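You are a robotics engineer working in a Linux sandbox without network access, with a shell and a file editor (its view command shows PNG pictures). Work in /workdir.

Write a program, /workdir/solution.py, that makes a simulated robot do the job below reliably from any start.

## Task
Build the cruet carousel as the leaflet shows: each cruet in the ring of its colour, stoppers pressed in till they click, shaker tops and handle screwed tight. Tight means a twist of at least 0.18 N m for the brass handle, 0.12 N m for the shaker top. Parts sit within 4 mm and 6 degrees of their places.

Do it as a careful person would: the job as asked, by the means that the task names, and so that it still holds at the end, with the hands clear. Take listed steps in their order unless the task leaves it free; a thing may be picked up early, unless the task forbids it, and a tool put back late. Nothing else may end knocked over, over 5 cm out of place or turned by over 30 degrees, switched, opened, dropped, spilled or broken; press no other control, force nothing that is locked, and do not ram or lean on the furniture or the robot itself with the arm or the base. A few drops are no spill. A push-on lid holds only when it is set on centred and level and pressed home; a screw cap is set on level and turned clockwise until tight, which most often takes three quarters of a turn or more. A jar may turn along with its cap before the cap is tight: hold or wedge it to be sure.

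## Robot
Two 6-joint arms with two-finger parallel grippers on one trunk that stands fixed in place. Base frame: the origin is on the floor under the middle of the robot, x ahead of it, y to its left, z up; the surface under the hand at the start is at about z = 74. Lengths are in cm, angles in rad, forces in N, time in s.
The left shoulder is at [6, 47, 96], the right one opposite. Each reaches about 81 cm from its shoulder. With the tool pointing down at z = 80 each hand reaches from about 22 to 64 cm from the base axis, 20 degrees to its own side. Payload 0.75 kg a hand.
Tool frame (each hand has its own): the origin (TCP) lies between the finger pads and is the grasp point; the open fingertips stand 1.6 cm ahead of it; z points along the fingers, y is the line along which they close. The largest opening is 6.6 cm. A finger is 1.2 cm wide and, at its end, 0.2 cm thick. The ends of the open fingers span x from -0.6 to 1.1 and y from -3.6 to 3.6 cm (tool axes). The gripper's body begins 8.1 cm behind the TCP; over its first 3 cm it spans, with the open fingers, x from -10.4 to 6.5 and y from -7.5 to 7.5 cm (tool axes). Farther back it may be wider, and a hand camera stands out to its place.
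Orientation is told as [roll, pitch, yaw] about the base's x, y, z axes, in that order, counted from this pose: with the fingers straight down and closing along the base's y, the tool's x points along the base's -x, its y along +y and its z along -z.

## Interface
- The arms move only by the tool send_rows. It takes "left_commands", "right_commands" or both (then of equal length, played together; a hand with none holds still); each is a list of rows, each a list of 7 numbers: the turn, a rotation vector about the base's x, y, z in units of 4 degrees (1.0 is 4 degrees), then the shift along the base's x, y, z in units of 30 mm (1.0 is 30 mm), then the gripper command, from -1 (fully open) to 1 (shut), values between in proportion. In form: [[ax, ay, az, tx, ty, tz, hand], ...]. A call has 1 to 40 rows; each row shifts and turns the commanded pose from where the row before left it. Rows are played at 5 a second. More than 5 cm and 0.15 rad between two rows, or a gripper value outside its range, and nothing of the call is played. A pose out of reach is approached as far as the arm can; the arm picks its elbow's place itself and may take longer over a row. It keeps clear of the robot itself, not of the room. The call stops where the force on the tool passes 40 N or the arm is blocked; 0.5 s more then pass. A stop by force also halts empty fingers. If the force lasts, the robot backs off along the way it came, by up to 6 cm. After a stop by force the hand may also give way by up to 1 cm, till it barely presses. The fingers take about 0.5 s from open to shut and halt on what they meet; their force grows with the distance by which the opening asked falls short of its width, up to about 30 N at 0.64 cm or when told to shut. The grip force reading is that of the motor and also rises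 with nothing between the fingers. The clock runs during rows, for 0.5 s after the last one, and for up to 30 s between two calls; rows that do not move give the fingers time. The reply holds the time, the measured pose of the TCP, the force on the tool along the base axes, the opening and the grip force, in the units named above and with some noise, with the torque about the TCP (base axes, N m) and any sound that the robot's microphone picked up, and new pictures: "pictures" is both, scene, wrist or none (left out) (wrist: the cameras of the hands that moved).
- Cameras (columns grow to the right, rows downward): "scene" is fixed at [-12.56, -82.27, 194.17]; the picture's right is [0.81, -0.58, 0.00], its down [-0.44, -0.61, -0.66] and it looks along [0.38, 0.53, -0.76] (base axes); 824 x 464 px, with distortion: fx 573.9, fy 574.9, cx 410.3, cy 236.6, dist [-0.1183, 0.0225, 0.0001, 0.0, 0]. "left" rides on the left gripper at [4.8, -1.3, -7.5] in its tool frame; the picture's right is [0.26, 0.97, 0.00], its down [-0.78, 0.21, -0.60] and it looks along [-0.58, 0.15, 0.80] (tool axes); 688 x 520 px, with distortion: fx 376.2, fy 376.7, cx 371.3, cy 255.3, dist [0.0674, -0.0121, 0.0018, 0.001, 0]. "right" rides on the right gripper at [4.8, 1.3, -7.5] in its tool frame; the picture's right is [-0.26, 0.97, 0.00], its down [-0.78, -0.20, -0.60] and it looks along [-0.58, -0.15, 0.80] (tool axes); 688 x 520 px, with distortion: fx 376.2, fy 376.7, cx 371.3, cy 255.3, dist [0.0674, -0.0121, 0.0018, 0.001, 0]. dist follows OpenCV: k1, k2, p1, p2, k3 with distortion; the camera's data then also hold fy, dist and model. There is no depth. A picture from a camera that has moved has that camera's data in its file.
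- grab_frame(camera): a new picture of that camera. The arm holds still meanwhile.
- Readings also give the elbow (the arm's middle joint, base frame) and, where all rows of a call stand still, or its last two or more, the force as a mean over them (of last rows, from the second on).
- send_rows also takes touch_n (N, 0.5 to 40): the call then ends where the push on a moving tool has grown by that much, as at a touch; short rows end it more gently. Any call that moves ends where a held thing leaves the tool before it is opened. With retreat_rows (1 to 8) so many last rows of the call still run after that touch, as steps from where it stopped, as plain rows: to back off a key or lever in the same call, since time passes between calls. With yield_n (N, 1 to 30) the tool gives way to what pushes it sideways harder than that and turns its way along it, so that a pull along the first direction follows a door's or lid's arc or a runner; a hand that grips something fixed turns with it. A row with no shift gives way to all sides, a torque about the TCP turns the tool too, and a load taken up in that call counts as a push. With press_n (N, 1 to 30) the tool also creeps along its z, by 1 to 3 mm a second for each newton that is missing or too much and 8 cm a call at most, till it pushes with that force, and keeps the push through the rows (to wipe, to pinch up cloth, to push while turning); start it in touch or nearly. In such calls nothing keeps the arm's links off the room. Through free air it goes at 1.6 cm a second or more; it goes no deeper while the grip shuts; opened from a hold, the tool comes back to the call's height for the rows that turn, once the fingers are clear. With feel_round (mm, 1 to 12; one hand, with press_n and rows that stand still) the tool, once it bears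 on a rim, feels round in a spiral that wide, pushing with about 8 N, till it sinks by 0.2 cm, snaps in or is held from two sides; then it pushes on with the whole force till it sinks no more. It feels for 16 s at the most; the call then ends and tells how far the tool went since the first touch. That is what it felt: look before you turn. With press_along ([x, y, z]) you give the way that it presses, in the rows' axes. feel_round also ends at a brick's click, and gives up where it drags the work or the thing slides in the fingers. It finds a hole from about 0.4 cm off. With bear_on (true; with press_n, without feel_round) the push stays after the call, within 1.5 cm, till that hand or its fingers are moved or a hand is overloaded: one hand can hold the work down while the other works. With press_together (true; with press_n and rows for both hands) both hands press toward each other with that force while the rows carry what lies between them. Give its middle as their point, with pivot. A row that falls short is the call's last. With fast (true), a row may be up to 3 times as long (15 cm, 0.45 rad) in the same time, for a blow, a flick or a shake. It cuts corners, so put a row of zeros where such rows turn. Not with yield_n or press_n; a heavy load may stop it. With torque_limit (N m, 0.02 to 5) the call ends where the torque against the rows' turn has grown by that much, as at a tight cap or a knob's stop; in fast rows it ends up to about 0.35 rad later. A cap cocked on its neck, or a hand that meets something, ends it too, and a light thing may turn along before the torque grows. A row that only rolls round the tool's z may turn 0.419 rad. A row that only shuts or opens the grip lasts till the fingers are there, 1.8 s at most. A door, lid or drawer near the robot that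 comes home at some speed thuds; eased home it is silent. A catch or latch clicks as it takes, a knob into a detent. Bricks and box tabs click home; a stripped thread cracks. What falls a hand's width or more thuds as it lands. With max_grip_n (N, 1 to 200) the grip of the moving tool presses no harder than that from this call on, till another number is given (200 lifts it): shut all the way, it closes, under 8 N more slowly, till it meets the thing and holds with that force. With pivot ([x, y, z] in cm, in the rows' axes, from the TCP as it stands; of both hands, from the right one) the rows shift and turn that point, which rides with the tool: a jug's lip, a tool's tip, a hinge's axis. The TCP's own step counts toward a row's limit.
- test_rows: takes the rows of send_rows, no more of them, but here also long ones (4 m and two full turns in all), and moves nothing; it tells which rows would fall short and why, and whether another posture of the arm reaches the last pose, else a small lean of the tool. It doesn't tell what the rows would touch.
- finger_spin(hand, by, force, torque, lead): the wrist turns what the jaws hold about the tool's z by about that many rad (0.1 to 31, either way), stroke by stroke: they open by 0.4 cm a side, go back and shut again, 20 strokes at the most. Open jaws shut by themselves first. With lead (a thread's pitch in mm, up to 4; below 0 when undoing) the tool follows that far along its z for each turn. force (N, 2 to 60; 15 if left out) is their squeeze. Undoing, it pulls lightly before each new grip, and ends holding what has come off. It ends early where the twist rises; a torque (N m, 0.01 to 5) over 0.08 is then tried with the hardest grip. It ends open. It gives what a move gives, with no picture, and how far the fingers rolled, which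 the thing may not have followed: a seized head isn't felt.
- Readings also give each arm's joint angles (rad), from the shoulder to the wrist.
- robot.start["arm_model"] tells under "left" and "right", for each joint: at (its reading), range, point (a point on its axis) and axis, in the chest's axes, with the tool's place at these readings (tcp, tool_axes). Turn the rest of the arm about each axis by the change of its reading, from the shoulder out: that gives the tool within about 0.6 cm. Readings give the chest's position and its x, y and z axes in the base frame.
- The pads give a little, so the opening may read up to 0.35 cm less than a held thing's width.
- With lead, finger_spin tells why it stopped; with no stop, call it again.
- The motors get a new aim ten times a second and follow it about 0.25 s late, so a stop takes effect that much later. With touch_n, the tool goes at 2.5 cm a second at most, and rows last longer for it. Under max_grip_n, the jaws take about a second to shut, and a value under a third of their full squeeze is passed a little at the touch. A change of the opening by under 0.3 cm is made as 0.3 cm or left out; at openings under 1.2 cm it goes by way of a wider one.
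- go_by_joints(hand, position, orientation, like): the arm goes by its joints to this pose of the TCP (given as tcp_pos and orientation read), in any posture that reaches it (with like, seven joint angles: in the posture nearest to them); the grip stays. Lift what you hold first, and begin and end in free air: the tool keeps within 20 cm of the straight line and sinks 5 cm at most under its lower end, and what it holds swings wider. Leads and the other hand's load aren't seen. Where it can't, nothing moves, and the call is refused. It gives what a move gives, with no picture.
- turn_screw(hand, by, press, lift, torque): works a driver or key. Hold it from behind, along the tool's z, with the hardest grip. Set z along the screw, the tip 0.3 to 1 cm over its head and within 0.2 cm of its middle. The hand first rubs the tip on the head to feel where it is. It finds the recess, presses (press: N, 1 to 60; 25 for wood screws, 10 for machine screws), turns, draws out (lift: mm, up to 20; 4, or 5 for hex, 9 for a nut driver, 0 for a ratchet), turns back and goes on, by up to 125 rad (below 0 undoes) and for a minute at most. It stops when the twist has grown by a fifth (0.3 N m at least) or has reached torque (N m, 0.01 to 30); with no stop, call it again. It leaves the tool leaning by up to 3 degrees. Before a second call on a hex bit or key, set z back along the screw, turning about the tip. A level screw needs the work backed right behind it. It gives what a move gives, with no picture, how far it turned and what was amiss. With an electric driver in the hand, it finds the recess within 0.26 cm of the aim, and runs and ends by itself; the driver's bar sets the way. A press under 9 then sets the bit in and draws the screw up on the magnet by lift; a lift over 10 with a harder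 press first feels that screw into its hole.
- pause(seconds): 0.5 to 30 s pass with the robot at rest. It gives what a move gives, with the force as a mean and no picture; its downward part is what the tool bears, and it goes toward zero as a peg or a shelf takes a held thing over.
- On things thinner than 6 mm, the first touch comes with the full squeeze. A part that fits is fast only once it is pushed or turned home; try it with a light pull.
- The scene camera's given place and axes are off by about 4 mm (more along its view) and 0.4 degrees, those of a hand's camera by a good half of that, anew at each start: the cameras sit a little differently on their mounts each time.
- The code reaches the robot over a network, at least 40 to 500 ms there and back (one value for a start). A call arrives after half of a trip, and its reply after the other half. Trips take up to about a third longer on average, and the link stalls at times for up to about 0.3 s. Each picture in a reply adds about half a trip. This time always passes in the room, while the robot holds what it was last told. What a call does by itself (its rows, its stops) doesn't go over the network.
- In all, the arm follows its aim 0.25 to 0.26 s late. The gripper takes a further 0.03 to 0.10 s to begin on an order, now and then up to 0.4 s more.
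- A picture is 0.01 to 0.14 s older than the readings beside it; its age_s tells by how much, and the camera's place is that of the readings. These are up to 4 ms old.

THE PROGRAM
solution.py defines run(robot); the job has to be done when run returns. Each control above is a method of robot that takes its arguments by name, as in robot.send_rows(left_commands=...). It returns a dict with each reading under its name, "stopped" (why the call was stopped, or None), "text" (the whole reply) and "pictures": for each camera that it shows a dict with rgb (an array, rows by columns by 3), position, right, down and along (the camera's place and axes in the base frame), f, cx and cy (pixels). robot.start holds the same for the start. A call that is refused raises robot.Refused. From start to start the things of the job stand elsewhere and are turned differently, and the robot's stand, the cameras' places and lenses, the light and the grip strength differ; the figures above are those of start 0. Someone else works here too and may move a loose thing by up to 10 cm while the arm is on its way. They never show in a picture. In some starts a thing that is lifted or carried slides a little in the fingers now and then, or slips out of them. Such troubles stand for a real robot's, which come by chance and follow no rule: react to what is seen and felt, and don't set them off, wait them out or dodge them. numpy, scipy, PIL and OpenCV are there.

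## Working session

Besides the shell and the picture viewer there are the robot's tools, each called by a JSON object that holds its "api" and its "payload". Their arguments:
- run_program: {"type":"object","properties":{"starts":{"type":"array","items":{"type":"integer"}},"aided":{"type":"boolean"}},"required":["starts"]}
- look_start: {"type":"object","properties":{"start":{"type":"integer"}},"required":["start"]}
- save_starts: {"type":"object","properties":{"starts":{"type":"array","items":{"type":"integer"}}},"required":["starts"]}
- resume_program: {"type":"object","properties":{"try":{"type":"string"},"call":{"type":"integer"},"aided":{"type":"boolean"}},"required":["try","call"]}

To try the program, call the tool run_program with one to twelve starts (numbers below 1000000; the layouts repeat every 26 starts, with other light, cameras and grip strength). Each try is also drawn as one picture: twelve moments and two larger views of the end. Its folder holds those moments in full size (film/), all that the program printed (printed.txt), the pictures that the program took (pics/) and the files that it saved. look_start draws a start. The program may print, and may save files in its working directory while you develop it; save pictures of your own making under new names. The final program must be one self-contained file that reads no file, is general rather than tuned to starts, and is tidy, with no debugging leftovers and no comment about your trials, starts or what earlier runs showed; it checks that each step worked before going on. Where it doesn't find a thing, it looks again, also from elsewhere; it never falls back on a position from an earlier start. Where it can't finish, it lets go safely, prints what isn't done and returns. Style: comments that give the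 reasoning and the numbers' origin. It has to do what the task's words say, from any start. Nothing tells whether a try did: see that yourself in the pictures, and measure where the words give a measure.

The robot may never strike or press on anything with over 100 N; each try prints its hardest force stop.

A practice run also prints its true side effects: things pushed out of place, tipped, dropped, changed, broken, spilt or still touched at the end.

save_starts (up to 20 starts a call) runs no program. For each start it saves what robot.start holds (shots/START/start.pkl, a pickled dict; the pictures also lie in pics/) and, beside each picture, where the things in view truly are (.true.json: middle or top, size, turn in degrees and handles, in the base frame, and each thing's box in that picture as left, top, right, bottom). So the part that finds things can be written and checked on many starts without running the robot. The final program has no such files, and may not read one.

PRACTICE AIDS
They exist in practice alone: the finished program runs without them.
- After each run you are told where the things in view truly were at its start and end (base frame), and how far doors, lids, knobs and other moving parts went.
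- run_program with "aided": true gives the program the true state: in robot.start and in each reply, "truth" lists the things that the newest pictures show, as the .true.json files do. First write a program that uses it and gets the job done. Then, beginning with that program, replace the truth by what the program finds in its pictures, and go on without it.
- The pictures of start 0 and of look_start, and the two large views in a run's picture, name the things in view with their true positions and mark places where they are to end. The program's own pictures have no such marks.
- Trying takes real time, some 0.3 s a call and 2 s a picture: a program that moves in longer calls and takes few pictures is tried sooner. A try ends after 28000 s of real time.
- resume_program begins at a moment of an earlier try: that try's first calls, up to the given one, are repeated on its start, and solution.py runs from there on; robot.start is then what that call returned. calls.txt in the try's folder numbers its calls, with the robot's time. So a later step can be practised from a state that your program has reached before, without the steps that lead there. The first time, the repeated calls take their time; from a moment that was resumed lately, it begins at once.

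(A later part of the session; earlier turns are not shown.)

```bash
cd /workdir/src; cat f_find.py h_plan.py
```

```text
def calibrate(views, chains, tracks, things=(), rounds=12):
    """Finds both arms' reading errors from the feature tracks and, once found, the parts' edges.

    The features tie the views together; the parts, which stand at known heights, fix the rest.
    Returns the share of the features that fit.
    """
    prior, each = np.tile(Chain.SPREAD, len(chains)) ** -2.0, len(Chain.SPREAD)
    for k in range(rounds):
        H, g, follow, share = feature_equations(views, chains, tracks, 1.5 if things else max(1.5, 40 * 0.6 ** k))
        H, g = H + np.diag(prior), g + prior * np.concatenate([chain.errors for chain in chains])
        solutions = []
        for thing in things:
            rows = [np.zeros((0, len(g) + 4))]
            for view in views:
                J, offset, weight, points = edge_equations(thing, view, things, max(2.0, 6.0 - 1.5 * k))
                by_error = np.zeros((len(J), len(g)))
                first = each * chains.index(view.chain)
                by_camera = -np.c_[J[:, :3], np.cross(points - view.pose.p, J[:, :3])]
                by_error[:, first:first + each] = by_camera @ view.by_errors()
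                # Neighbouring edge points err alike: a part counts for some 40 of them in a view.
                weight = weight * 40.0 / (40.0 + weight.sum()) / 0.5 ** 2
                rows.append(np.c_[J[:, [0, 1, 5]], by_error, -offset] * np.sqrt(weight)[:, None])
            A = np.concatenate(rows)
            N = A.T @ A
            solved = np.linalg.solve(N[:3, :3] + np.diag([1.0, 1.0, 100.0]), N[:3, 3:])
            N = N[3:, 3:] - N[3:, :3] @ solved
            H, g = H + N[:-1, :-1], g + N[:-1, -1]
            solutions.append(solved)
        step = -np.linalg.solve(H, g)
        follow(step)
        for thing, solved in zip(things, solutions):
            x, y, spin = -solved @ np.r_[step, 1.0]
            thing.pose = thing.pose.moved(np.array([x, y, 0, 0, 0, spin]))
        for i, chain in enumerate(chains):
            chain.errors += step[each * i:each * i + each]
        for view in views:
            view.update()
    return share


class Chart:
    """A patch of the table as the views show it from above, level by level."""

    def __init__(self, views, low, high, cell=0.1):
        self.views, self.cell = views, cell
        self.xs, self.ys = (np.arange(a, b, cell) for a, b in zip(low, high))
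        self.fields = {}

    def points(self, z, stride=1):
        x, y = np.meshgrid(self.xs[::stride], self.ys[::stride], indexing="ij")
        return np.stack([x, y, np.full(x.shape, z)], axis=-1)

    def from_above(self, view, z):
        """A view redrawn on the level z: (slices of the chart, colours, weights); None if it shows none of it."""
        coarse = self.points(z, 8)
        pixels = view.project(coarse).astype(np.float32)
        rise = view.pose.p - coarse
        far = np.linalg.norm(rise, axis=-1)
        # Far and slanting parts of a view are too coarse to count.
        weight = view.clear_at(pixels) * np.clip(2.5 * (rise[..., 2] / far - 0.35), 0, 1) * np.clip((50 - far) / 20, 0, 1)
        i, j = np.nonzero(weight)
        if len(i) < 4 or i.min() == i.max() or j.min() == j.max():
            return None
        part = np.s_[i.min():i.max() + 1, j.min():j.max() + 1]
        size = (8 * (j.max() - j.min()), 8 * (i.max() - i.min()))
        fine = [cv2.warpAffine(a[part].astype(np.float32), np.diag([8.0, 8.0, 1.0])[:2], size) for a in (pixels, weight)]
        return (np.s_[8 * i.min():8 * i.max(), 8 * j.min():8 * j.max()],
                cv2.remap(view.smooth, fine[0], None, cv2.INTER_LINEAR).astype(np.float32), fine[1] * view.clear_at(fine[0]))

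    def field(self, z):
        """The mean direction of edges on a level: cosine and sine of twice their normal's angle, by their strength.

        Edges that truly lie on the level agree between the views; all others average out.
        """
        z = round(z, 1)
        if z not in self.fields:
            total = np.zeros((3, len(self.xs), len(self.ys)), np.float32)
            for view in self.views:
                drawn = self.from_above(view, z)
                if drawn:
                    part, colours, weight = drawn
                    root = np.sqrt(colours + 15.0)  # as in edge_strength
                    gx, gy = (cv2.Sobel(root, cv2.CV_32F, *order) for order in ((0, 1), (1, 0)))
                    xx, yy, xy = (np.einsum("ijk,ijk->ij", a, b) for a, b in ((gx, gx), (gy, gy), (gx, gy)))
                    total[:, part[0], part[1]] += weight * np.array([xx - yy, 2 * xy, xx + yy + 1.5]) / (xx + yy + 1.5)
            self.fields[z] = (total[:2] / (total[2] + 0.15)).astype(np.float16)
        return self.fields[z]

    def match(self, points, tangents):
        """How well edges through these points, with x and y counted from each place of the chart, show (up to 1)."""
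        n = int(np.abs(points[:, :2]).max() / self.cell) + 3
        cells = np.round(points[:, :2] / self.cell).astype(int) + n
        twice = 2 * np.arctan2(tangents[:, 0], -tangents[:, 1])
        score = np.zeros((len(self.xs), len(self.ys)), np.float32)
        for z in np.unique(points[:, 2].round(1)):
            own = points[:, 2].round(1) == z
            for field, part in zip(self.field(z), (np.cos, np.sin)):
                kernel = np.zeros((2 * n + 1, 2 * n + 1), np.float32)
                np.add.at(kernel, tuple(cells[own].T), part(twice[own]) / len(points))
                score += cv2.filter2D(field.astype(np.float32), -1, cv2.GaussianBlur(kernel, (0, 0), 0.7),
                                      borderType=cv2.BORDER_CONSTANT)
        return score

    def glints(self, z):
        """How far small white spots on a level stand out from their surroundings, as a share of white."""
        total = np.zeros((2, len(self.xs), len(self.ys)), np.float32)
        disc = cv2.getStructuringElement(cv2.MORPH_ELLIPSE, (int(1.1 / self.cell),) * 2)
        for view in self.views:
            drawn = self.from_above(view, z)
            if drawn:
                part, colours, weight = drawn
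                spots = cv2.morphologyEx((colours / view.chain.white).min(axis=2).astype(np.float32), cv2.MORPH_TOPHAT, disc)
                total[:, part[0], part[1]] += weight * np.array([spots, np.ones_like(spots)])
        return total[0] / (total[1] + 0.15)

    def peaks(self, score, count):
        """The cells of the highest scores that lie at least 1.2 cm apart."""
        cells, score, n = [], score.copy(), int(1.2 / self.cell)
        for _ in range(count):
            i, j = np.unravel_index(score.argmax(), score.shape)
            cells.append((i, j))
            score[max(i - n, 0):i + n + 1, max(j - n, 0):j + n + 1] = -1
        return cells


# The circles (radius, height) by which each kind is first spotted from above.
MARKS = {
    "foot": [(5.32, 1.55), (3.89, 1.55), (8.5, 1.0)],
    "cage": [(6.1, 1.0), (0.65, 1.87)],
    "platter": [(9.8, 0.95), (1.69, 3.22)],
    "collar": [(1.4, 0.8), (0.5, 0.8)],
    "handle": [(0.78, 6.33), (1.27, 5.81)],
    "pepper": [(1.4, 6.0), (1.03, 6.0)],
    "salt": [(1.4, 6.0), (1.03, 6.0)],
    "chilli": [(2.0, 4.8), (1.64, 4.8)],
    "vinegar": [(1.08, 7.62), (0.65, 7.62)],
    "soy": [(1.08, 7.62), (0.65, 7.62)],
    "lid": [(2.0, 0.98)],
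    "stopper": [(0.8, 2.58), (1.1, 2.0)],
    "top": [(1.66, 1.56)],
}


def rests(kind):
    """The poses in which a part can rest on level ground at height zero, the upright one first."""
    shape = KINDS[kind][0][0]
    poses = [Pose(np.zeros(3))]
    if kind not in ("foot", "cage", "platter", "ball"):
        section = np.r_[shape.section, shape.section * [-1, 1]]
        corners = section[ConvexHull(section).vertices]
        centre = np.array([0.0, shape.surface()[0][:, 2].mean()])
        for a, b in zip(corners, np.roll(corners, -1, axis=0)):
            nr, nz = unit((b - a)[::-1] * [1.0, -1.0])
            length = np.linalg.norm(b - a)
            if nr > 0.1 and length > 1.0 and 0.15 < (centre - a) @ (b - a) / length ** 2 < 0.85:
                poses.append(Pose(UP * (a @ [nr, nz]), turn([0.0, math.atan2(nr, -nz), 0.0])))
        if kind not in ("collar", "lid"):  # the collar is the same either way up; the lid can't stand on its knob
            poses.append(Pose(UP * shape.height, turn([0.0, math.pi, 0.0])))
    return poses


def resting(kind, rest, place, yaw):
    """The pose of a part that rests as in rest, turned by yaw, with its middle over a place on the ground."""
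    return Pose(place, turn(UP * yaw)) @ rest.shifted(-Thing(kind, rest).middle() * [1, 1, 0])


def matches(chart, thing):
    """For each yaw that matters, how well a thing at its height would show at each place of the chart."""
    rest = thing.pose
    if thing.kind == "ball":
        yield 0.0, chart.glints(rest.p[2] + 1.5)
    elif thing.upright():
        ring = np.array([heading(a) for a in np.arange(400) * math.pi / 200])
        marks = [(r * ring + UP * (rest.p[2] + z), np.cross(UP, ring)) for r, z in MARKS[thing.kind]]
        yield 0.0, chart.match(*(np.concatenate(part) for part in zip(*marks)))
    else:
        # Its edges as seen from above, as far as they run level, each put on the nearest half centimetre.
        eye = rest.local(thing.middle() + [0.1, 0.1, 60.0])
        points, tangents = thing.pieces[0][0].edges(eye, 0.05)
        points, tangents = rest.apply(points), tangents @ rest.R.T
        keep = (np.abs(tangents[:, 2]) < 0.6) & ~thing.blocks(points, rest.apply(eye))
        points, tangents = points[keep] - thing.middle() * [1, 1, 0], tangents[keep]
        points[:, 2] = np.round(points[:, 2] * 2) / 2
        for yaw in np.arange(1 if thing.inverted() else 24) * math.pi / 12:
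            yield yaw, chart.match(points @ turn(UP * yaw).T, tangents @ turn(UP * yaw).T)


def candidates(chart, kind, rest, free, count):
    """Things of a kind, resting in the pose rest, at the likeliest of the chart's free places."""
    thing = Thing(kind, rest)
    score, best_yaw = np.full(free.shape, -1.0), np.zeros(free.shape)
    for yaw, trial in matches(chart, thing):
        better = free & (trial > score)
        score[better], best_yaw[better] = trial[better], yaw
    things = []
    for i, j in chart.peaks(score, count):
        if score[i, j] > 0.15:
            things.append(Thing(kind, resting(kind, rest, [chart.xs[i], chart.ys[j], 0.0], best_yaw[i, j])))
            if len(thing.pieces) > 1:
                find_spin(things[-1], chart.views)
    return things


def find_spin(thing, views, others=()):
    """Turns the cage or the platter about its axis until its pockets or rings lie on those of the pictures.

    It turns by half their pitch at the most, so each piece keeps its number.
    """
    pitch = 2 * math.pi / (len(thing.pieces) - 1)
    shape, offset = thing.pieces[1]
    spins = np.arange(-0.5, 0.5, 0.01) * pitch
    phi = np.arange(20) * math.pi / 10
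    out = np.c_[np.cos(phi), np.sin(phi), 0 * phi]
    centres = np.array([[turn(UP * spin) @ piece[1] for piece in thing.pieces[1:]] for spin in spins])
    total, count = np.zeros(len(spins)), np.zeros(len(spins))
    for view in views:
        if view.may_show(thing.middle(), thing.size):
            # Inside a pocket or ring the colour is another than just outside.
            inner, outer = (view.project(thing.pose.apply(centres[:, :, None] + out * (shape.radius + d)
                                                          + UP * (shape.height + 1.0) / 2)) for d in (-0.45, 0.45))
            flat = inner.reshape(len(spins), -1, 2).astype(np.float32)
            clear = view.clear_at(flat) * view.clear_at(outer.reshape(flat.shape).astype(np.float32))
            change = np.linalg.norm(np.sqrt(view.sample(inner) + 15) - np.sqrt(view.sample(outer) + 15), axis=-1)
            total += (np.minimum(change, 3.0).reshape(clear.shape) * clear).sum(axis=1)
            count += clear.sum(axis=1)
    thing.pose = Pose(thing.pose.p, thing.pose.R @ turn(UP * spins[np.argmax(total / (count + 10))]))


class Plate:
    """A flat rectangle with round corners that lies roughly square to the robot: a tray or the ball strip."""

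    def __init__(self, pose, half, corner):
        self.pose, self.half, self.corner = pose, np.array(half), corner

    def border(self, spacing, inset=0.0):
        """Points and tangents along its straight edges."""
        points, tangents = [], []
        for axis, sign in ((0, 1), (0, -1), (1, 1), (1, -1)):
            length = self.half[1 - axis] - max(self.corner, inset)
            for t in np.linspace(-length, length, int(2 * length / spacing) + 2):
                points.append(np.eye(3)[axis] * sign * (self.half[axis] - inset) + np.eye(3)[1 - axis] * t)
                tangents.append(np.eye(3)[1 - axis])
        return self.pose.apply(points), np.array(tangents) @ self.pose.R.T

    def outside(self, points):
        """How far points lie outside it, seen from above; below zero within."""
        beyond = np.abs((points[..., :2] - self.pose.p[:2]) @ self.pose.R[:2, :2]) - self.half
        return np.linalg.norm(np.maximum(beyond, 0), axis=-1) + np.minimum(beyond.max(axis=-1), 0)


def find_plate(chart, half, corner, z, allowed):
    """The best match for a plate with its top at z and its middle at an allowed place: (score, plate)."""
    best = (-1.0, None)
    for yaw in np.radians(np.arange(-15.0, 15.1)):
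        plate = Plate(Pose(UP * z, turn(UP * yaw)), half, corner)
        score = np.where(allowed, chart.match(*plate.border(chart.cell)), -1)
        (i, j), = chart.peaks(score, 1)
        plate.pose.p[:2] = chart.xs[i], chart.ys[j]
        best = max(best, (score[i, j], plate), key=lambda b: b[0])
    return best


# Per kind: the width gripped, the lowest height on the part that a fingertip may come to, and the
# height at which it is best gripped (cm above its underside).
GRIPS = {
    "foot": (1.2, 2.0, 3.4),
    "cage": (2.8, 1.15, 1.5),
    "ball": (2.0, 0.7, 1.0),
    "platter": (3.38, 1.3, 2.4),
    "collar": (2.8, 0.13, 0.5),
    "handle": (2.5, 4.2, 5.25),
    "pepper": (4.0, 2.0, 3.3),
    "salt": (4.0, 2.0, 3.3),
    "chilli": (4.0, 2.2, 3.5),
    "vinegar": (4.0, 2.4, 3.7),
    "soy": (4.0, 2.4, 3.7),
    "lid": (1.38, 1.45, 2.05),
    "stopper": (2.2, 1.1, 1.7),
    "top": (3.32, 0.3, 0.9),
}


def grip_pose(kind, lean, x=PAD_X):
    """The tool's pose in a part's own axes when it holds the part with this lean, at x across the pads."""
    _, lowest, best = GRIPS[kind]
    corner = 0.6 * abs(math.sin(lean))  # a leaning fingertip dips by half its width
    depth = float(np.clip((best - lowest - corner) / math.cos(lean), 0.2, TIP_Z))
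    R = attitude(0.0, lean)
    return Pose(UP * (lowest + corner + depth * math.cos(lean)) - R @ [x, 0.0, TIP_Z - depth], R)


def side_grip(kind, lean):
    """Like grip_pose, for turning a part over: the fingertips keep 2 mm off the ground, whether it lies or stands."""
    width, _, best = GRIPS[kind]
    sine, cosine = abs(math.sin(lean)), math.cos(lean)
    height = best - 0.15
    below = height if cosine > 0 else KINDS[kind][0][0].height - height
    depth = min(TIP_Z, (width / 2 - 0.2 - 0.6 * abs(cosine)) / sine, (below - 0.2 - 0.6 * sine) / max(abs(cosine), 0.01))
    R = attitude(0.0, lean)
    return Pose(UP * height - R @ [PAD_X, 0.0, TIP_Z - max(depth, 0.2)], R)


def gap(points, posts, above=1.0):
    """The least distance from points to posts (x, y, radius, top); height over a post counts above times."""
    low, high = points.min(axis=0), points.max(axis=0)
    grown = posts[:, 2:3] + 3.0
    posts = posts[((posts[:, :2] > low[:2] - grown) & (posts[:, :2] < high[:2] + grown)).all(axis=1)
                  & (posts[:, 3] > low[2] - 3.0)]
    if not len(posts):
        return 3.0
    points = points[points[:, 2] < posts[:, 3].max() + 3.0]
    beside = np.hypot(points[:, :1] - posts[:, 0], points[:, 1:2] - posts[:, 1]) - posts[:, 2]
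    over = (points[:, 2:] - posts[:, 3]) * above
    return min(3.0, float(np.where((beside > 0) & (over > 0), np.hypot(beside, over), np.maximum(beside, over)).min()))


def hand_gap(pose, openings, posts, own=None):
    """How clear of the posts the hand is at these openings; of the gripped part's own, only its body has to be.

    Fingertips may come close above a surface: heights are well known, and a touch there does no harm.
    """
    body = gap(pose.apply(BODY_POINTS), posts if own is None else np.r_[posts, own])
    fingers = np.concatenate([finger_points(opening) for opening in openings])
    return min(gap(pose.apply(fingers), posts, above=6.0), body - 0.4)


def frames_at(point, axis=UP):
    """The axes that a part at point, along axis, can be given for gripping it, as it is round.

    For one that stands they differ in yaw. Round one that lies the fingers have to close level,
    which leaves two.
    """
    if abs(axis[2]) > 0.94:
        axis, ys = UP * np.sign(axis[2]), [heading(math.pi / 2 + k * math.pi / 12) for k in range(24)]
    else:
        ys = [sign * unit(np.cross(UP, axis)) for sign in (1.0, -1.0)]
    return [Pose(point, np.c_[np.cross(y, axis), y, axis]) for y in ys]


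def frames_of(thing):
    return frames_at(thing.pose.p, thing.pose.R[:, 2])


def best_stance(arm, frames, grip, openings, posts, own, rise):
    """Among a part's frames the one in which the hand is best off: (merit, frame).

    The hand has to reach it, also rise higher up, and to keep clear on the way down.
    """
    best = (-math.inf, None)
    for frame in frames:
        pose = frame @ grip
        left = min(arm.reach_left(pose), arm.reach_left(pose.shifted(UP * rise)))
        q = arm.joints_for(pose) if left > 0 else None
        if q is None:
            continue
        # Best are postures near the plain one, which leave the wrist room to turn either way.
        merit = 0.04 * min(left, 6.0) - 0.07 * abs(q[5]) - 0.1 * abs(q[3]) - max(0.0, 0.45 - q[4])
        if merit + 1.0 > best[0]:
            clear = min(hand_gap(pose.shifted(UP * up), openings, posts, own) for up in (0.0, 2.5))
            merit += min(clear, 0.5) + 0.5 * min(clear, 1.0) + 4.0 * min(clear - 0.25, 0.0)
            best = max(best, (merit, frame), key=lambda b: b[0])
    return best


class Plan:
    """How a part is to be moved: the arm, the grip, the opening, and the part's frames where it is taken and put."""

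    def __init__(self, merit=-math.inf, arm=None, grip=None, opening=None, take=None, put=None):
        self.merit, self.arm, self.grip, self.opening, self.take, self.put = merit, arm, grip, opening, take, put

    def sound(self):
        """Whether it is in reach and touches nothing; best_stance gives about 1 for an easy stance."""
        return self.merit > -0.6

    def bearable(self):
        """Whether the hand brushes nothing by more than 2 mm, which is the margin in the posts' sizes."""
        return self.merit > -7.5


def open_for(kind, spare=0.8):
    """The opening on the way down to a part, with so much to spare on each side."""
    return min(GRIPS[kind][0] + 2 * spare, FULL_OPENING)


SPARES = {0.8: 0.0, 0.5: 0.3, 0.3: 0.6}  # where room is short it may be less: what each costs in merit
RELEASE = 1.0  # the fingers open by this much to let go
```

```bash
cd /workdir/src; cat g_arm.py
```

```text
FULL_OPENING = 6.6
WRIST_REACH = 59.2  # shoulder to wrist; the arm is straight at 60.6, and steers badly just before
ELBOW_AT_REACH = 0.62  # the elbow's angle there


class Trouble(Exception):
    """A step did not go as planned."""


class Slipped(Trouble):
    """A part has left the hand."""


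def row(twist, grip):
    """A row of send_rows: turns count in 4 degrees, shifts in 3 cm."""
    return [float(x) for x in np.r_[np.degrees(twist[3:]) / 4, twist[:3] / 3, grip]]


class Link:
    """The line to the robot; keeps the newest readings and notes when a click is heard."""

    def __init__(self, robot):
        self.robot = robot
        self.reply = dict(robot.start)
        self.clicked = False

    def call(self, name, **arguments):
        try:
            answer = getattr(self.robot, name)(**arguments)
        except self.robot.Refused as refusal:
            raise Trouble("the robot refused: %s" % refusal) from refusal
        self.reply.update(answer)
        sounds = " ".join(line for line in answer["text"].splitlines() if line.startswith("heard"))
        self.clicked |= "snap" in sounds or "click" in sounds
        return answer

    def send(self, rows_by_arm, **options):
        """Plays rows, 40 at a call, for one hand or both; returns why they were stopped, or None."""
        length = max(len(rows) for rows in rows_by_arm.values())
        for first in range(0, length, 40):
            commands = {arm.side + "_commands": (rows + arm.still(length - len(rows)))[first:first + 40]
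                        for arm, rows in rows_by_arm.items()}
            answer = self.call("send_rows", **commands, **options)
            if answer["stopped"] or "out of reach" in answer["text"]:
                for arm in rows_by_arm:  # after that the command is the measured pose
                    arm.slack, arm.strain = np.zeros(6), np.zeros(6)
                break
        return self.reply["stopped"]


class Arm:
    """Moves one hand to true poses, in spite of reading errors and joint friction."""

    # A joint follows its command only once that leads by PLAY, and then pushes by STIFF (N m per rad)
    # for each further lead. Both are from comparing commands with readings.
    PLAY = np.radians([0.2, 0.65, 0.25, 0.2, 0.25, 0.3])
    STIFF = np.array([43.0, 265.0, 227.0, 10.4, 37.0, 10.4])
    RUN = np.radians([0.7, 1.6, 0.8, 1.0, 1.0, 1.5])  # a run well beyond the play

    def __init__(self, link, side):
        self.link, self.side = link, side
        self.sign = 1.0 if side == "left" else -1.0
        self.chain = Chain(link.reply, side)
        self.eye = np.array([4.8, -1.3 * self.sign, -7.5])  # its camera, in tool axes
        self.slack = np.zeros(6)  # how far each joint's command is thought to lead it
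        self.strain = np.zeros(6)  # and how much farther, since something is in the hand's way
        self.aim = None
        self.grip = -1.0
        self.held, self.hold, self.width = None, None, 0.0  # the part in the hand, its pose in tool axes, its width

    def reading(self, name):
        return self.link.reply[self.side + "_" + name]

    @property
    def opening(self):
        return float(self.reading("grip_width"))

    @property
    def bend(self):
        """1 while the wrist is bent down, as for all work from above; -1 while it is bent up."""
        return math.copysign(1.0, self.reading("joint angles")[Chain.JOINTS[4]])

    def read_pose(self):
        return Pose(self.reading("tcp_pos"), Rotation.from_euler("xyz", self.reading("orientation")).as_matrix() @ TOOL_DOWN)

    def joints(self):
        """Read joint angles, sharpened by the tool's pose, which is told more finely."""
        q = np.array(self.reading("joint angles"))[Chain.JOINTS]
        miss = self.chain.frames(q)[0].twist_to(self.read_pose())
        J = self.chain.jacobian(q) * np.array([1, 1, 1, 20, 20, 20])[:, None]
        return q + np.linalg.solve(J.T @ J + 0.5 * np.eye(6), J.T @ (miss * [1, 1, 1, 20, 20, 20]))

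    def pose(self):
        return self.chain.correction(self.joints()) @ self.read_pose()

    def held_pose(self):
        return self.pose() @ self.hold

    def bearing(self, point):
        """The heading from the shoulder to a point."""
        return math.atan2(point[1] - self.chain.shoulder[1], point[0] - self.chain.shoulder[0])

    def distance(self, points):
        """The level distance from the shoulder."""
        return np.linalg.norm(points[..., :2] - self.chain.shoulder[:2], axis=-1)

    def reach_left(self, pose):
        """How much nearer than its limit the wrist is for this pose (cm)."""
        wrist = pose.p - pose.R[:, 2] * np.linalg.norm(self.chain.tool.p - self.chain.points[4])
        return WRIST_REACH - np.linalg.norm(wrist - self.chain.shoulder - self.chain.errors[12:15])

    def within_reach(self, pose):
        """The pose, leant outward as far as is needed, which keeps the fingertips in place; after that, drawn in."""
        while self.reach_left(pose) < 0 and self.distance(pose.p) > 20.0:
            out = heading(self.bearing(pose.p))
            pose = pose.moved(np.r_[0, 0, 0, 0.015 * np.cross(out, UP)]) if pose.R[:, 2] @ out < 0.5 else pose.shifted(-0.3 * out)
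        return pose

    def joints_for(self, pose, bend=None):
        """The joint readings at which the hand truly has this pose, with the wrist bent as now or as given; None if it can't."""
        bend = bend or self.bend
        q = self.chain.solve(self.chain.base().inverse() @ pose, bend) if self.reach_left(pose) > -0.9 else None
        if q is None:
            return None
        q = q - self.chain.errors[:6]
        inside = (q > self.chain.limits[:, 0] + 0.04) & (q < self.chain.limits[:, 1] - 0.04)
        return q if inside.all() and bend * q[4] > 0.12 else None

    def turns_through(self, poses):
        """Whether the hand can go through these poses without a joint meeting its limit."""
        path = [self.joints_for(pose) for pose in poses[::4] + poses[-1:]]
        return all(q is not None for q in path) and np.abs(np.diff(path, axis=0)).max() < 1.5

    def must_reach(self, pose, bend=None):
        q = self.joints_for(pose, bend)
        if q is None:
            raise Trouble("the %s hand can't reach %s" % (self.side, np.round(pose.p, 1)))
        return q

    def way(self, start, goal, pace):
        """Joint angles a row apart from start to goal, with gentle ends and at most pace cm a row.

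        The wrist's joints turn evenly, so they never pass a limit. The fingertips go straight but
        for a bend round the shoulder, so the way is in reach if both its ends are. Where the elbow
        would come near to straight, and might flip over, the wrist makes up for it.
        """
        a, b = self.chain.true_pose(start).p, self.chain.true_pose(goal).p
        centre, swing = self.chain.shoulder * [1, 1, 0], wrap(self.bearing(b) - self.bearing(a))
        rows = max(np.linalg.norm(b - a) / pace, np.linalg.norm(goal - start) / 0.13)
        ramp = min(2, int(rows / 2))
        steps = np.r_[np.arange(1, ramp + 1) / (ramp + 1), np.ones(max(1, math.ceil(rows - ramp)))]
        steps = np.r_[steps, steps[:ramp][::-1]]
        path, straightest = [], min(start[2], goal[2], ELBOW_AT_REACH) - 0.01
        for share in np.cumsum(steps) / steps.sum():
            point = centre + turn(UP * swing * share) @ ((1 - share) * (a - centre) + share * turn(-UP * swing) @ (b - centre))
            q = start + (goal - start) * share
            for _ in range(3):
                free = [0, 1, 2] if q[2] > straightest else [0, 1, 4]
                J = self.chain.jacobian(q)[:3, free]
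                q[free] += np.linalg.solve(J.T @ J + 10.0 * np.eye(3), J.T @ (point - self.chain.true_pose(q).p))
                q[2] = max(q[2], straightest)
            path.append(q)
        return path

    def path_through(self, goals, pace):
        """The way through several joint postures; it halts a row at each, as the arm would cut the corner."""
        path = [self.joints()]
        for goal in goals:
            path += self.way(path[-1], goal, pace) + [goal]
        return path[1:-1]

    def still(self, count):
        return [row(np.zeros(6), self.grip)] * count

    def rows_for(self, path):
        """Rows that take the joints along path, each joint's command leading it by its play."""
        q = self.joints()
        command = self.chain.frames(q + self.slack + self.strain)[0]
        rows, self.strain, self.aim = [], np.zeros(6), path[-1]
        for aim in path:
            # A joint that has hardly anything to do is left in its friction.
            urge = np.clip(np.abs(aim - q) / np.radians(0.12) - 0.25, 0, 1)
            self.slack = self.slack + urge * (np.sign(aim - q) * self.PLAY - self.slack)
            q, target = aim, self.chain.frames(aim + self.slack)[0]
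            twist = command.twist_to(target)
            pieces = math.ceil(max(np.linalg.norm(twist[:3]) / 4.9, np.linalg.norm(twist[3:]) / 0.147, 1e-9))
            rows += [row(twist / pieces, self.grip)] * pieces
            command = target
        return rows

    def play(self, rows, **options):
        """Sends rows and makes sure that what the hand held is still in it."""
        stopped = self.link.send({self: rows}, **options)
        if self.held and stopped:
            self.link.send({self: self.still(2)})  # gives empty fingers the time to shut
        if self.held and self.has_lost():
            raise Slipped("the %s slipped out of the hand" % self.held.kind)
        return stopped

    def has_lost(self):
        return self.opening < self.width - 0.7

    def move(self, *goals, pace=4.0):
        """A move through free air."""
        stopped = self.play(self.rows_for(self.path_through([self.must_reach(goal) for goal in goals], pace)))
        if stopped or np.linalg.norm(self.pose().p - goals[-1].p) > 3.0:  # friction accounts for half of that
            raise Trouble(stopped or "the %s hand fell short of its goal" % self.side)

    def bend_over(self, goal):
        """Goes to a pose with the wrist bent the other way. Rows can't steer it through its dead point, so it goes by joints."""
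        bend = -self.bend
        q = self.must_reach(goal, bend)
        pose = self.chain.frames(q)[0]
        angles = Rotation.from_matrix(pose.R @ TOOL_DOWN).as_euler("xyz")
        answer = self.link.call("go_by_joints", hand=self.side, position=pose.p.tolist(), orientation=angles.tolist(),
                                like=np.insert(q, 2, 0.0).tolist())
        self.slack, self.strain = np.zeros(6), np.zeros(6)
        if answer["stopped"] or self.bend != bend:
            raise Trouble(answer["stopped"] or "the %s wrist did not bend over" % self.side)

    def approach(self, goal, pace):
        """Comes to goal from 1.5 cm above, on a last run in which every joint slides one way.

        Joints that have no part in coming down still go by more than their play, so that they all
        stop the same distance behind their commands each time.
        """
        q = self.must_reach(goal)
        down = np.linalg.lstsq(self.chain.jacobian(q), np.r_[-1.5 * UP, 0, 0, 0], rcond=1e-4)[0]
        run = np.where(np.abs(down) > 0.0015, np.sign(down), 1.0) * np.maximum(np.abs(down), self.RUN)
        path = self.path_through([q - run], pace)
        stopped = self.play(self.rows_for(path + [q - run * share for share in (1.0, 0.65, 0.3, 0.0)]))
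        if stopped:
            raise Trouble(stopped)

    def line_up(self, goal, tolerance):
        """Approaches goal again and again, till friction leaves the held part or the fingertips close enough to it."""
        point = self.hold.p if self.held else UP * TIP_Z
        for count in range(2, 9):
            self.approach(goal, pace=1.5)
            if np.linalg.norm((self.pose().apply(point) - goal.apply(point))[:2]) < tolerance:
                break
            # Chance and a steady error both play in: aim off by a shrinking share of each miss.
            self.strain = (1 - 1 / count) * (self.aim - self.joints())

    def push(self, goal, pace=0.5, **options):
        """Moves to a goal that something may keep the hand from."""
        stopped = self.play(self.rows_for(self.way(self.joints(), self.must_reach(goal), pace)), **options)
        if not stopped:
            self.strain = self.aim - self.joints()
        return stopped

    def lower(self, goal, pace, **options):
        """Like push, but from free air: there only friction has kept the hand off its aim, so that is made up for."""
        self.strain = np.zeros(6)
        return self.push(goal, pace, **options)

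    def bear(self, poses, force, **options):
        """Goes through poses, a row each, while pushing on what is there with force (N, base axes).

        Simply aiming deeper would make the soft arm skid outward by half as much. Instead each
        joint's command leads by its own share of the load, so the push is straight.
        """
        path = [q + self.chain.jacobian(q)[:3].T @ force / 100 / self.STIFF for q in map(self.must_reach, poses)]
        before = self.joints() + self.strain
        ramp = [before + (path[0] - before) * share for share in (0.33, 0.67)]
        stopped = self.play(self.rows_for(ramp + path) + self.still(2), **options)
        if not stopped:
            self.strain = self.aim - self.joints()
        return stopped

    def relax(self):
        """Takes the command back to where the hand is, so that it does not jump on letting go."""
        q = self.joints()
        twist = self.chain.frames(q + self.slack + self.strain)[0].twist_to(self.chain.frames(q)[0])
        twist[3:5] = 0.0  # a miss in tilt is mostly the command's own drift, which this would double
        self.slack, self.strain = np.zeros(6), np.zeros(6)
        self.link.send({self: [row(twist / 3, self.grip)] * 3})

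    def ask_opening(self, width):
        """Sets the opening that the next rows ask for."""
        self.grip = float(np.clip(1 - 2 * width / FULL_OPENING, -1, 1))

    def set_opening(self, width):
        self.ask_opening(width)
        self.link.send({self: self.still(1)})

    def shut(self, force):
        self.grip = 1.0
        self.link.send({self: self.still(1)}, max_grip_n=force)
        self.width = self.opening

    def facing(self, target, distance, yaw, lean):
        """The pose at which the camera sees target from that distance, between the fingertips."""
        R = attitude(yaw, lean)
        return Pose(target - R @ (self.eye + distance * unit(np.array([0.0, 0.0, 2.5]) - self.eye)), R)

    def holding_at(self, point, R, axis=UP):
        """The pose nearest to the axes R at which the held part is at point, along axis."""
        own = R @ self.hold.R[:, 2]
        tip = np.cross(own, axis)
        R = turn(unit(tip) * math.atan2(np.linalg.norm(tip), own @ axis)) @ R
        return Pose(point - R @ self.hold.p, R)

    def look(self):
        picture = self.link.call("grab_frame", camera=self.side)["pictures"][self.side]
        return View(picture, self.chain, self.joints(), self.read_pose(), self.opening)
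```

```bash
cd /workdir/src; cat i_work.py j_scout.py
```

```text
OVER_TRAYS = TRAY + 9.0 + TIP_Z  # with the tool this high, the fingertips pass over the tallest loose part
LEVEL = 1.43  # the lean of a hand that lies level: its camera then clears a tray, and its housing the other hand


class Bench:
    """What stands where, and the hands' ways between it."""

    def __init__(self, link):
        self.link = link
        self.arms = self.left, self.right = Arm(link, "left"), Arm(link, "right")
        self.observer = None  # the arm whose camera watches the other's work
        self.holder = None  # the arm that holds a shaker for the other
        self.forget()

    def forget(self):
        self.things, self.trays = [], []
        # As posts: the table, and the plate that the arms stand on, which ends at x = 20 with its top at 83.3.
        self.fixtures = np.array([[45.0, 0.0, 200.0, TABLE], [20.6 - 1000.0, 0.0, 1000.0, 83.5]])

    def other(self, arm):
        return self.left if arm is self.right else self.right

    def add_fixtures(self, points, radius, top):
        self.fixtures = np.r_[self.fixtures, np.c_[points[:, :2], np.full(len(points), radius), np.zeros(len(points)) + top]]

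    def posts(self, *left_out):
        held = [arm.held for arm in self.arms]
        posts = [self.fixtures] + [t.posts() for t in self.things if t not in (*held, *left_out)]
        if self.holder:
            x, y, z = self.holder.pose().apply(BODY_POINTS).T
            posts.append(np.c_[x, y, np.ones(len(x)), z + 0.5])
        return np.concatenate(posts)

    def clearance(self, arm, pose, posts):
        """How far the hand is from the posts: with what it holds, or empty at any opening, as that may change on the way."""
        if arm.held:
            points = [BODY_POINTS, finger_points(arm.opening), arm.hold.apply(arm.held.skin())]
        else:
            points = [BODY_POINTS] + [finger_points(opening) for opening in (0.0, FULL_OPENING / 2, FULL_OPENING)]
        return gap(pose.apply(np.concatenate(points)), posts)

    def clear_above(self, arm, pose, room=1.2):
        """The lowest pose straight above this one that leaves the hand that much room."""
        posts = self.posts()
        for rise in np.arange(0.0, 25.0, 0.5):
            if self.clearance(arm, pose.shifted(UP * rise), posts) >= room:
                break
        return pose.shifted(UP * rise)

    def rise(self, arm):
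        """Lifts the hand straight up till it is clear of everything."""
        arm.move(arm.within_reach(self.clear_above(arm, arm.pose())), pace=1.2)

    def route(self, arm, goal):
        """Poses on the way to goal: straight up, and over at the lowest height that is clear."""
        ends, posts = (arm.pose(), goal), self.posts()
        lowest = min(end.p[2] for end in ends)
        # Someone may have moved a part: the empty hand keeps above them all.
        for level in (lowest if arm.held else max(lowest, OVER_TRAYS)) + np.arange(0.0, 30.0, 1.5):
            tops = [arm.within_reach(end.shifted(UP * (level - end.p[2]))) if level > end.p[2] else end for end in ends]
            first = arm.joints() if tops[0] is ends[0] else arm.joints_for(tops[0])
            last = arm.joints_for(tops[1])
            if first is None or last is None:
                continue
            poses = [arm.chain.true_pose(q) for q in arm.way(first, last, 2.0)]
            # The arm strays by up to a centimetre on a long way, less so near its ends.
            if all(self.clearance(arm, pose, posts) > min(2.0, 0.9 + 0.3 * min(np.linalg.norm(pose.p - end.p) for end in ends))
                   for pose in poses):
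                return [top for top, end in zip(tops, ends) if top is not end]
        raise Trouble("no clear way for the %s hand" % arm.side)

    def travel(self, arm, goal):
        other = self.other(arm)
        if self.observer is arm:
            self.observer = None
            # Where the hands have crossed, the one that came last has to leave first.
            if (arm.pose().p[1] - other.pose().p[1]) * arm.sign < 10.0:
                self.park(other)
        arm.move(*self.route(arm, goal), goal)

    def park(self, arm, bend=1.0):
        """Takes a hand back to its own side, out of the other's way and high above the tray, and bends its wrist as given."""
        rests = {1.0: Pose([33.0, 40.0 * arm.sign, 97.0], attitude(0.0)),
                 -1.0: Pose([52.0, 38.0 * arm.sign, 99.0], attitude(-0.2 * arm.sign, LEVEL))}
        if np.linalg.norm(arm.pose().p - rests[arm.bend].p) > 3.0:
            self.travel(arm, rests[arm.bend])
        if arm.bend != bend:
            arm.bend_over(rests[bend])

    def make_way(self, arm, point):
        """Parks the other hand unless it is well to its own side of a point that this one is going to."""
        other = self.other(arm)
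        if (other.pose().p[1] - point[1]) * other.sign < 24.0:
            self.park(other)

    def watch(self, worker, point, poses):
        """Sets the other hand's camera to see a point from another side, while the worker is in these poses.

        One camera alone tells a distance along its view only by size.
        """
        arm, posts = self.other(worker), self.posts()
        if arm is self.holder:
            return
        hand = cKDTree(np.concatenate([pose.apply(np.r_[BODY_POINTS, finger_points(5.0)]) for pose in poses]))
        ring = np.array([point + heading(a) for a in np.arange(12) * math.pi / 6])
        tool, best = poses[0], (-math.inf, None)
        arm.ask_opening(FULL_OPENING)
        for distance, lean, swing in itertools.product((27.0, 33.0), (0.55, 0.3), (0.0, 0.35, -0.35, 0.7, -0.7)):
            pose = arm.facing(point, distance, arm.bearing(point) + swing, lean)
            if arm.reach_left(pose) < 1.0 or arm.joints_for(pose) is None or self.clearance(arm, pose, posts) < 2.5:
                continue
            eye = pose.apply(arm.eye)
            hidden = [thing.blocks(ring, eye) for thing in self.things if thing is not worker.held and 2.5 < thing.away(point) < 20]
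            hidden += [hull_blocks(planes, tool.local(ring), tool.local(eye), 0.1) for planes in hand_hulls(3.0)]
            apart = hand.query(pose.apply(np.r_[BODY_POINTS, finger_points(FULL_OPENING)]))[0].min()
            angle = np.linalg.norm(np.cross(unit(eye - point), unit(tool.apply(worker.eye) - point)))
            merit = (0.5 * angle - np.any(hidden, axis=0).mean() - 0.03 * distance - 0.15 * abs(swing) + min(0.0, apart - 5.0)
                     - 0.01 * np.linalg.norm(pose.p - arm.pose().p))
            best = max(best, (merit, pose), key=lambda b: b[0])
        if best[0] < -3.0:
            return self.park(arm)
        if np.linalg.norm(best[1].p - arm.pose().p) > 1.5:
            if (worker.pose().p[1] - best[1].p[1]) * worker.sign < 21.0:
                self.park(worker)
            self.travel(arm, best[1])
        self.observer = arm

    def views(self, arm):
        """New pictures of this hand's camera and, if it is watching, the other's."""
        views = [arm.look()]
        if self.observer is self.other(arm):
            views.append(self.observer.look())
            views[1].other_hands.append((views[0].tool, hand_hulls(arm.opening)))
        if self.holder:
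            views[0].other_hands.append((self.holder.pose(), hand_hulls(self.holder.opening)))
        if arm.held:
            arm.held.pose = views[0].tool @ arm.hold
        return views

    def view_of(self, point, distance, swing=0.0):
        """A picture of a place from the nearer hand, as steeply from above as it reaches; [] if none does."""
        for arm in sorted(self.arms, key=lambda a: a.distance(point)):
            arm.ask_opening(FULL_OPENING)
            for lean in (-0.25, 0.0, 0.2, 0.4, 0.6, 0.8):
                pose = self.clear_above(arm, arm.facing(point, distance, arm.bearing(point) + swing, lean), 2.5)
                if arm.reach_left(pose) > 1.0 and arm.joints_for(pose) is not None:
                    self.make_way(arm, pose.p)
                    self.travel(arm, pose)
                    self.observer = None
                    return [arm.look()]
        return []

    def plan(self, thing, frames, rise):
        """The best way to take a part and to put it into one of these frames, coming down by rise."""
        best, kind = Plan(), thing.kind
        around, own = self.posts(thing), thing.posts()
        if thing.upright() and frames[0].tilt() < 0.1:
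            grips = [(grip_pose(kind, lean), lean) for lean in (0.0, 0.15, 0.3, 0.45, 0.6, 0.75, 0.9, 1.05)]
        else:  # a turn is best shared evenly between taking and putting
            even = (thing.pose.tilt() + frames[0].tilt()) / 2
            grips = [(side_grip(kind, sign * (even + more)), abs(more))
                     for more in (0.0, 0.12, -0.12, 0.3, -0.3, 0.5, -0.5) for sign in (1, -1)]
        for spare, (grip, cost), arm in itertools.product(SPARES, grips, self.arms):
            cost, openings = cost + SPARES[spare], (GRIPS[kind][0], open_for(kind, spare))
            if best.merit > 2.4 - cost:  # more than any stances can give
                continue
            merit, take = best_stance(arm, frames_of(thing), grip, openings, around, own, 6.0)
            if merit + 1.25 - cost > best.merit and take:
                more, put = best_stance(arm, frames, grip, [GRIPS[kind][0] + RELEASE], around, None, rise)
                # Either stance touching something spoils the plan.
                merit = merit + more - cost + 3.0 * (min(merit, 0.0) + min(more, 0.0))
                if merit > best.merit:
                    best = Plan(merit, arm, grip, openings[1], take, put)
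        return best


# Where the left camera looks (x, y on the table), from how far, and the hand's yaw and lean; the right
# one does the mirror image. Each place shows from several sides, and the wrist's postures differ
# enough to tell the joints' errors apart.
SURVEY = [(40, 46, 30, 0.0, -0.1), (57, 47, 31, 0.4, 0.15), (53, 33, 31, 0.9, 0.35), (37, 24, 28, 0.5, -0.2),
          (63, 27, 33, -0.2, 0.25), (36, 36, 28, -0.6, -0.25), (46, 28, 29, -1.0, 0.0), (52, 18, 31, -1.5, 0.35),
          (64, 6, 42, -0.5, 0.6), (49, 4, 31, -0.8, 0.25), (36, 6, 31, -1.1, 0.1), (58, 14, 36, 0.0, 0.4)]
AREA = np.array([[18.0, -68.0], [84.0, 66.0]])  # all of the table that the hands can work on
DECKS = {"foot": 1.55, "cage": 1.0, "platter": 1.0}  # the discs, and how thick they are
# Shares of a part's edges that show: chance gives up to a third, and never close to a half.
LIKELY, SURE = 0.35, 0.45


class Scout:
    """Finds the parts, and what else stands on the table."""

    def __init__(self, bench):
        self.bench = bench
        self.lost_at = None  # where a part went missing last
        self.looks = 0

    def survey(self):
        """Pictures of the whole table. The hands go through their stations in opposite order, so they never meet."""
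        arms, views = self.bench.arms, []
        for stations in zip(SURVEY, SURVEY[::-1]):
            rows = {}
            for arm, (x, y, distance, yaw, lean) in zip(arms, stations):
                goal = arm.facing(np.array([x, arm.sign * y, TABLE]), distance, arm.sign * yaw, lean)
                rows[arm] = arm.rows_for(arm.path_through([arm.must_reach(goal)], 4.5))
            stopped = self.bench.link.send(rows)
            if stopped:
                raise Trouble(stopped)
            views += [arm.look() for arm in arms]
        return views

    def take_stock(self):
        """Calibrates the arms and notes what is on the table."""
        bench, chains, views = self.bench, [arm.chain for arm in self.bench.arms], self.survey()
        bench.forget()
        for chain in chains:
            pixels = [view.smooth[::6, ::6].reshape(-1, 3) for view in views if view.chain is chain]
            chain.white = np.percentile(np.concatenate(pixels), 98, axis=0)
        tracks = feature_tracks(views)
        calibrate(views, chains, tracks)
        # The discs are large enough to be found while heights are still unsure by half a centimetre.
        chart = Chart(views, *AREA, 0.15)
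        for kind in DECKS:
            rest = Pose(UP * (TABLE if kind == "foot" else TRAY))
            trials = candidates(chart, kind, rest, self.free(chart, 5.0), 2)
            shares = {t: fit([([t], (0.5, 0.5, 0, 0, 0, 0.05))], views, bench.things, (6, 4, 3))[t] for t in trials}
            if not trials:
                raise Trouble("the %s was not found" % kind)
            bench.things.append(max(trials, key=shares.get))
        calibrate(views, chains, tracks, bench.things, 5)
        self.find_trays(Chart(views, *AREA, 0.2))
        self.find_bystanders(tracks[4])
        for tray in bench.trays:  # now that it is known where they are, their corners get a look from above
            views = views + self.views_around(tray.pose.p, [(-10, 8), (11, 9), (11, -9), (-10, -8)], 31.0)
        chart = self.chart_of_table(views)
        # Those that are hardest to mistake go first, and bar their places to the others.
        for kind in ("chilli", "salt", "pepper", "soy", "vinegar", "handle", "lid", "top", "collar", "stopper", "ball"):
            self.spot(chart, kind, COUNTS[kind])
        sharp = [thing for thing in bench.things if thing.upright() and thing.kind in (*DECKS, *CRUETS, "collar")]
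        calibrate(views, chains, tracks, sharp, 4)
        for thing in bench.things:
            fit([([thing], (0.1, 0.1, 0, 0, 0, 0.02))], views, bench.things, (2,))

    def find_trays(self, chart):
        """The trays lie to the left and the right, the strip that holds the balls in the left one."""
        bench, points = self.bench, chart.points(0.0)
        for sign in (1.0, -1.0):
            score, tray = find_plate(chart, (16.7, 15.5), 1.5, 75.2, sign * points[..., 1] > 12.0)
            if score < 0.3:
                raise Trouble("the trays were not found")
            bench.trays.append(tray)
            floor = np.array([(x, y, 0.0) for x in np.linspace(-14, 14, 8) for y in np.linspace(-13, 13, 8)])
            bench.add_fixtures(tray.pose.apply(floor), 3.0, TRAY)
            bench.add_fixtures(tray.border(0.4, 0.25)[0], 0.35, 75.25)  # the walls are 4 mm thick
        score, strip = find_plate(chart, (1.6, 13.5), 0.0, 75.05, bench.trays[0].outside(points) < 0)
        if score > 0.5:
            bench.add_fixtures(strip.pose.apply(np.outer(np.linspace(-12.3, 12.3, 25), [0, 1, 0])), 1.65, 75.05)

    def find_bystanders(self, points):
        """Makes obstacles of the leaflet and whatever else carries clusters of features above the table."""
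        bench = self.bench
        strange = (points[:, 2] > 76.0) & (points[:, 0] > 30.0) & (points[:, 0] < 95.0)
        for tray in bench.trays:
            strange &= tray.outside(points) > 1.0
        for thing in bench.things:
            strange &= thing.away(points) > thing.radius + 2.0
        points = points[strange]
        points = points[cKDTree(points).query_ball_point(points, 2.5, return_length=True) >= 5]
        points = points[np.argsort(-points[:, 2])]
        points = points[np.unique(np.round(points[:, :2] / 2.0), axis=0, return_index=True)[1]]
        bench.add_fixtures(points, 2.0, points[:, 2] + 1.5)

    def free(self, chart, radius, *left_out):
        """The chart's places at which a part of this radius would not overlap a known one."""
        free = np.ones((len(chart.xs), len(chart.ys)), bool)
        for thing in self.bench.things:
            if thing not in left_out:
                x, y, _ = thing.middle()
                free &= np.hypot(chart.xs[:, None] - x, chart.ys - y) > thing.radius + radius - 0.6
        return free

    def grounds(self, chart, radius, on_decks):
        """The levels that a part may rest on, the likeliest first, each with its free places."""
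        points, free = chart.points(0.0), self.free(chart, radius)
        outside = np.min([tray.outside(points) for tray in self.bench.trays], axis=0)
        grounds = [(TRAY, free & (outside < 0.5 - radius)), (TABLE, free & (outside > radius - 0.5))]
        discs = [thing for thing in self.bench.things if thing.kind in DECKS]
        for disc in discs if on_decks else ():
            grounds.append((disc.pose.p[2] + DECKS[disc.kind], self.free(chart, radius, *discs) & (disc.away(points) < disc.radius)))
        return [(level, places) for level, places in grounds if places.any()]

    def looks_right(self, thing, views):
        """Whether a thing has its kind's colour, and not rather that of a kind with the same shape."""
        if thing.kind not in COLOURS:
            return True
        colours = thing.colours(views, self.bench.things)
        gaps = {kind: colour_gap(colours, kind) for kind in COLOURS if KINDS[kind] is thing.pieces and len(colours)}
        return bool(gaps) and gaps[thing.kind] == min(gaps.values()) < 0.6

    def spot(self, chart, kind, count, on_decks=False):
        """Adds up to count things of a kind that the chart shows and that are not yet known; returns them."""
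        bench, shares = self.bench, {}
        radius = KINDS[kind][0][0].radius
        for rest, (level, free) in itertools.product(rests(kind), self.grounds(chart, radius, on_decks)):
            for thing in candidates(chart, kind, rest.shifted(UP * level), free, count + 3):
                reaches = (4, 2, 2) if thing.upright() else (8, 5, 3, 2, 2)  # a lying one's yaw is known to 8 degrees only
                share = fit([([thing], (0.2, 0.2, 0, 0, 0, 0.2))], chart.views, bench.things, reaches)[thing]
                rivals = [t for t in shares if t.away(thing.middle()) < 1.5 * radius]
                # A scrap of edge proves nothing: a single view of the smallest part has some 25 points.
                if (share > max([LIKELY] + [shares[t] for t in rivals]) and self.looks_right(thing, chart.views)
                        and sum(len(thing.outline(view, bench.things)[0]) for view in chart.views) > 20):
                    shares = {**{t: s for t, s in shares.items() if t not in rivals}, thing: share}
            if sum(share > SURE for share in shares.values()) >= count:
                break
        found = sorted(shares, key=shares.get, reverse=True)[:count]
        bench.things += found
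        return found

    def chart_of_table(self, views):
        middles = np.array([tray.pose.p[:2] for tray in self.bench.trays])
        return Chart(views, middles.min(axis=0) - 24.0, middles.max(axis=0) + 22.0)

    def views_around(self, point, offsets, distance=28.0):
        """Pictures from above of the places at these offsets from a point.

        The yaw goes on by the golden section from picture to picture, so a second look never repeats the first.
        """
        views = []
        for x, y in offsets:
            place = np.array([point[0] + x, point[1] + y, TRAY])
            views += self.bench.view_of(place, distance, 1.3 * (self.looks * 0.382 % 1 - 0.5))
            self.looks += 1
        return views

    def searches(self, near):
        """Charts from new pictures: of the surroundings of a place, if one is given, then of the whole table."""
        views = []
        if near is not None:
            views += self.views_around(near, [(4, 0), (-4, 6), (-4, -6), (-9, 0)])
            yield Chart(views, near[:2] - 16.0, near[:2] + 16.0)
        left, right = (tray.pose.p for tray in self.bench.trays)
        for middle in (left, (left + right) / 2, right):
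            views += self.views_around(middle, [(7, 8), (-13, 8), (-4, 0), (-13, -8), (7, -8)])
        yield self.chart_of_table(views)

    def miss(self, thing):
        self.bench.things.remove(thing)
        self.lost_at = thing.middle()

    def find(self, kinds):
        """Searches for one more part for each entry of a list of kinds."""
        for chart in self.searches(self.lost_at) if kinds else ():
            kinds = [kind for kind in kinds if not self.spot(chart, kind, 1, on_decks=True)]
            if not kinds:
                break
```

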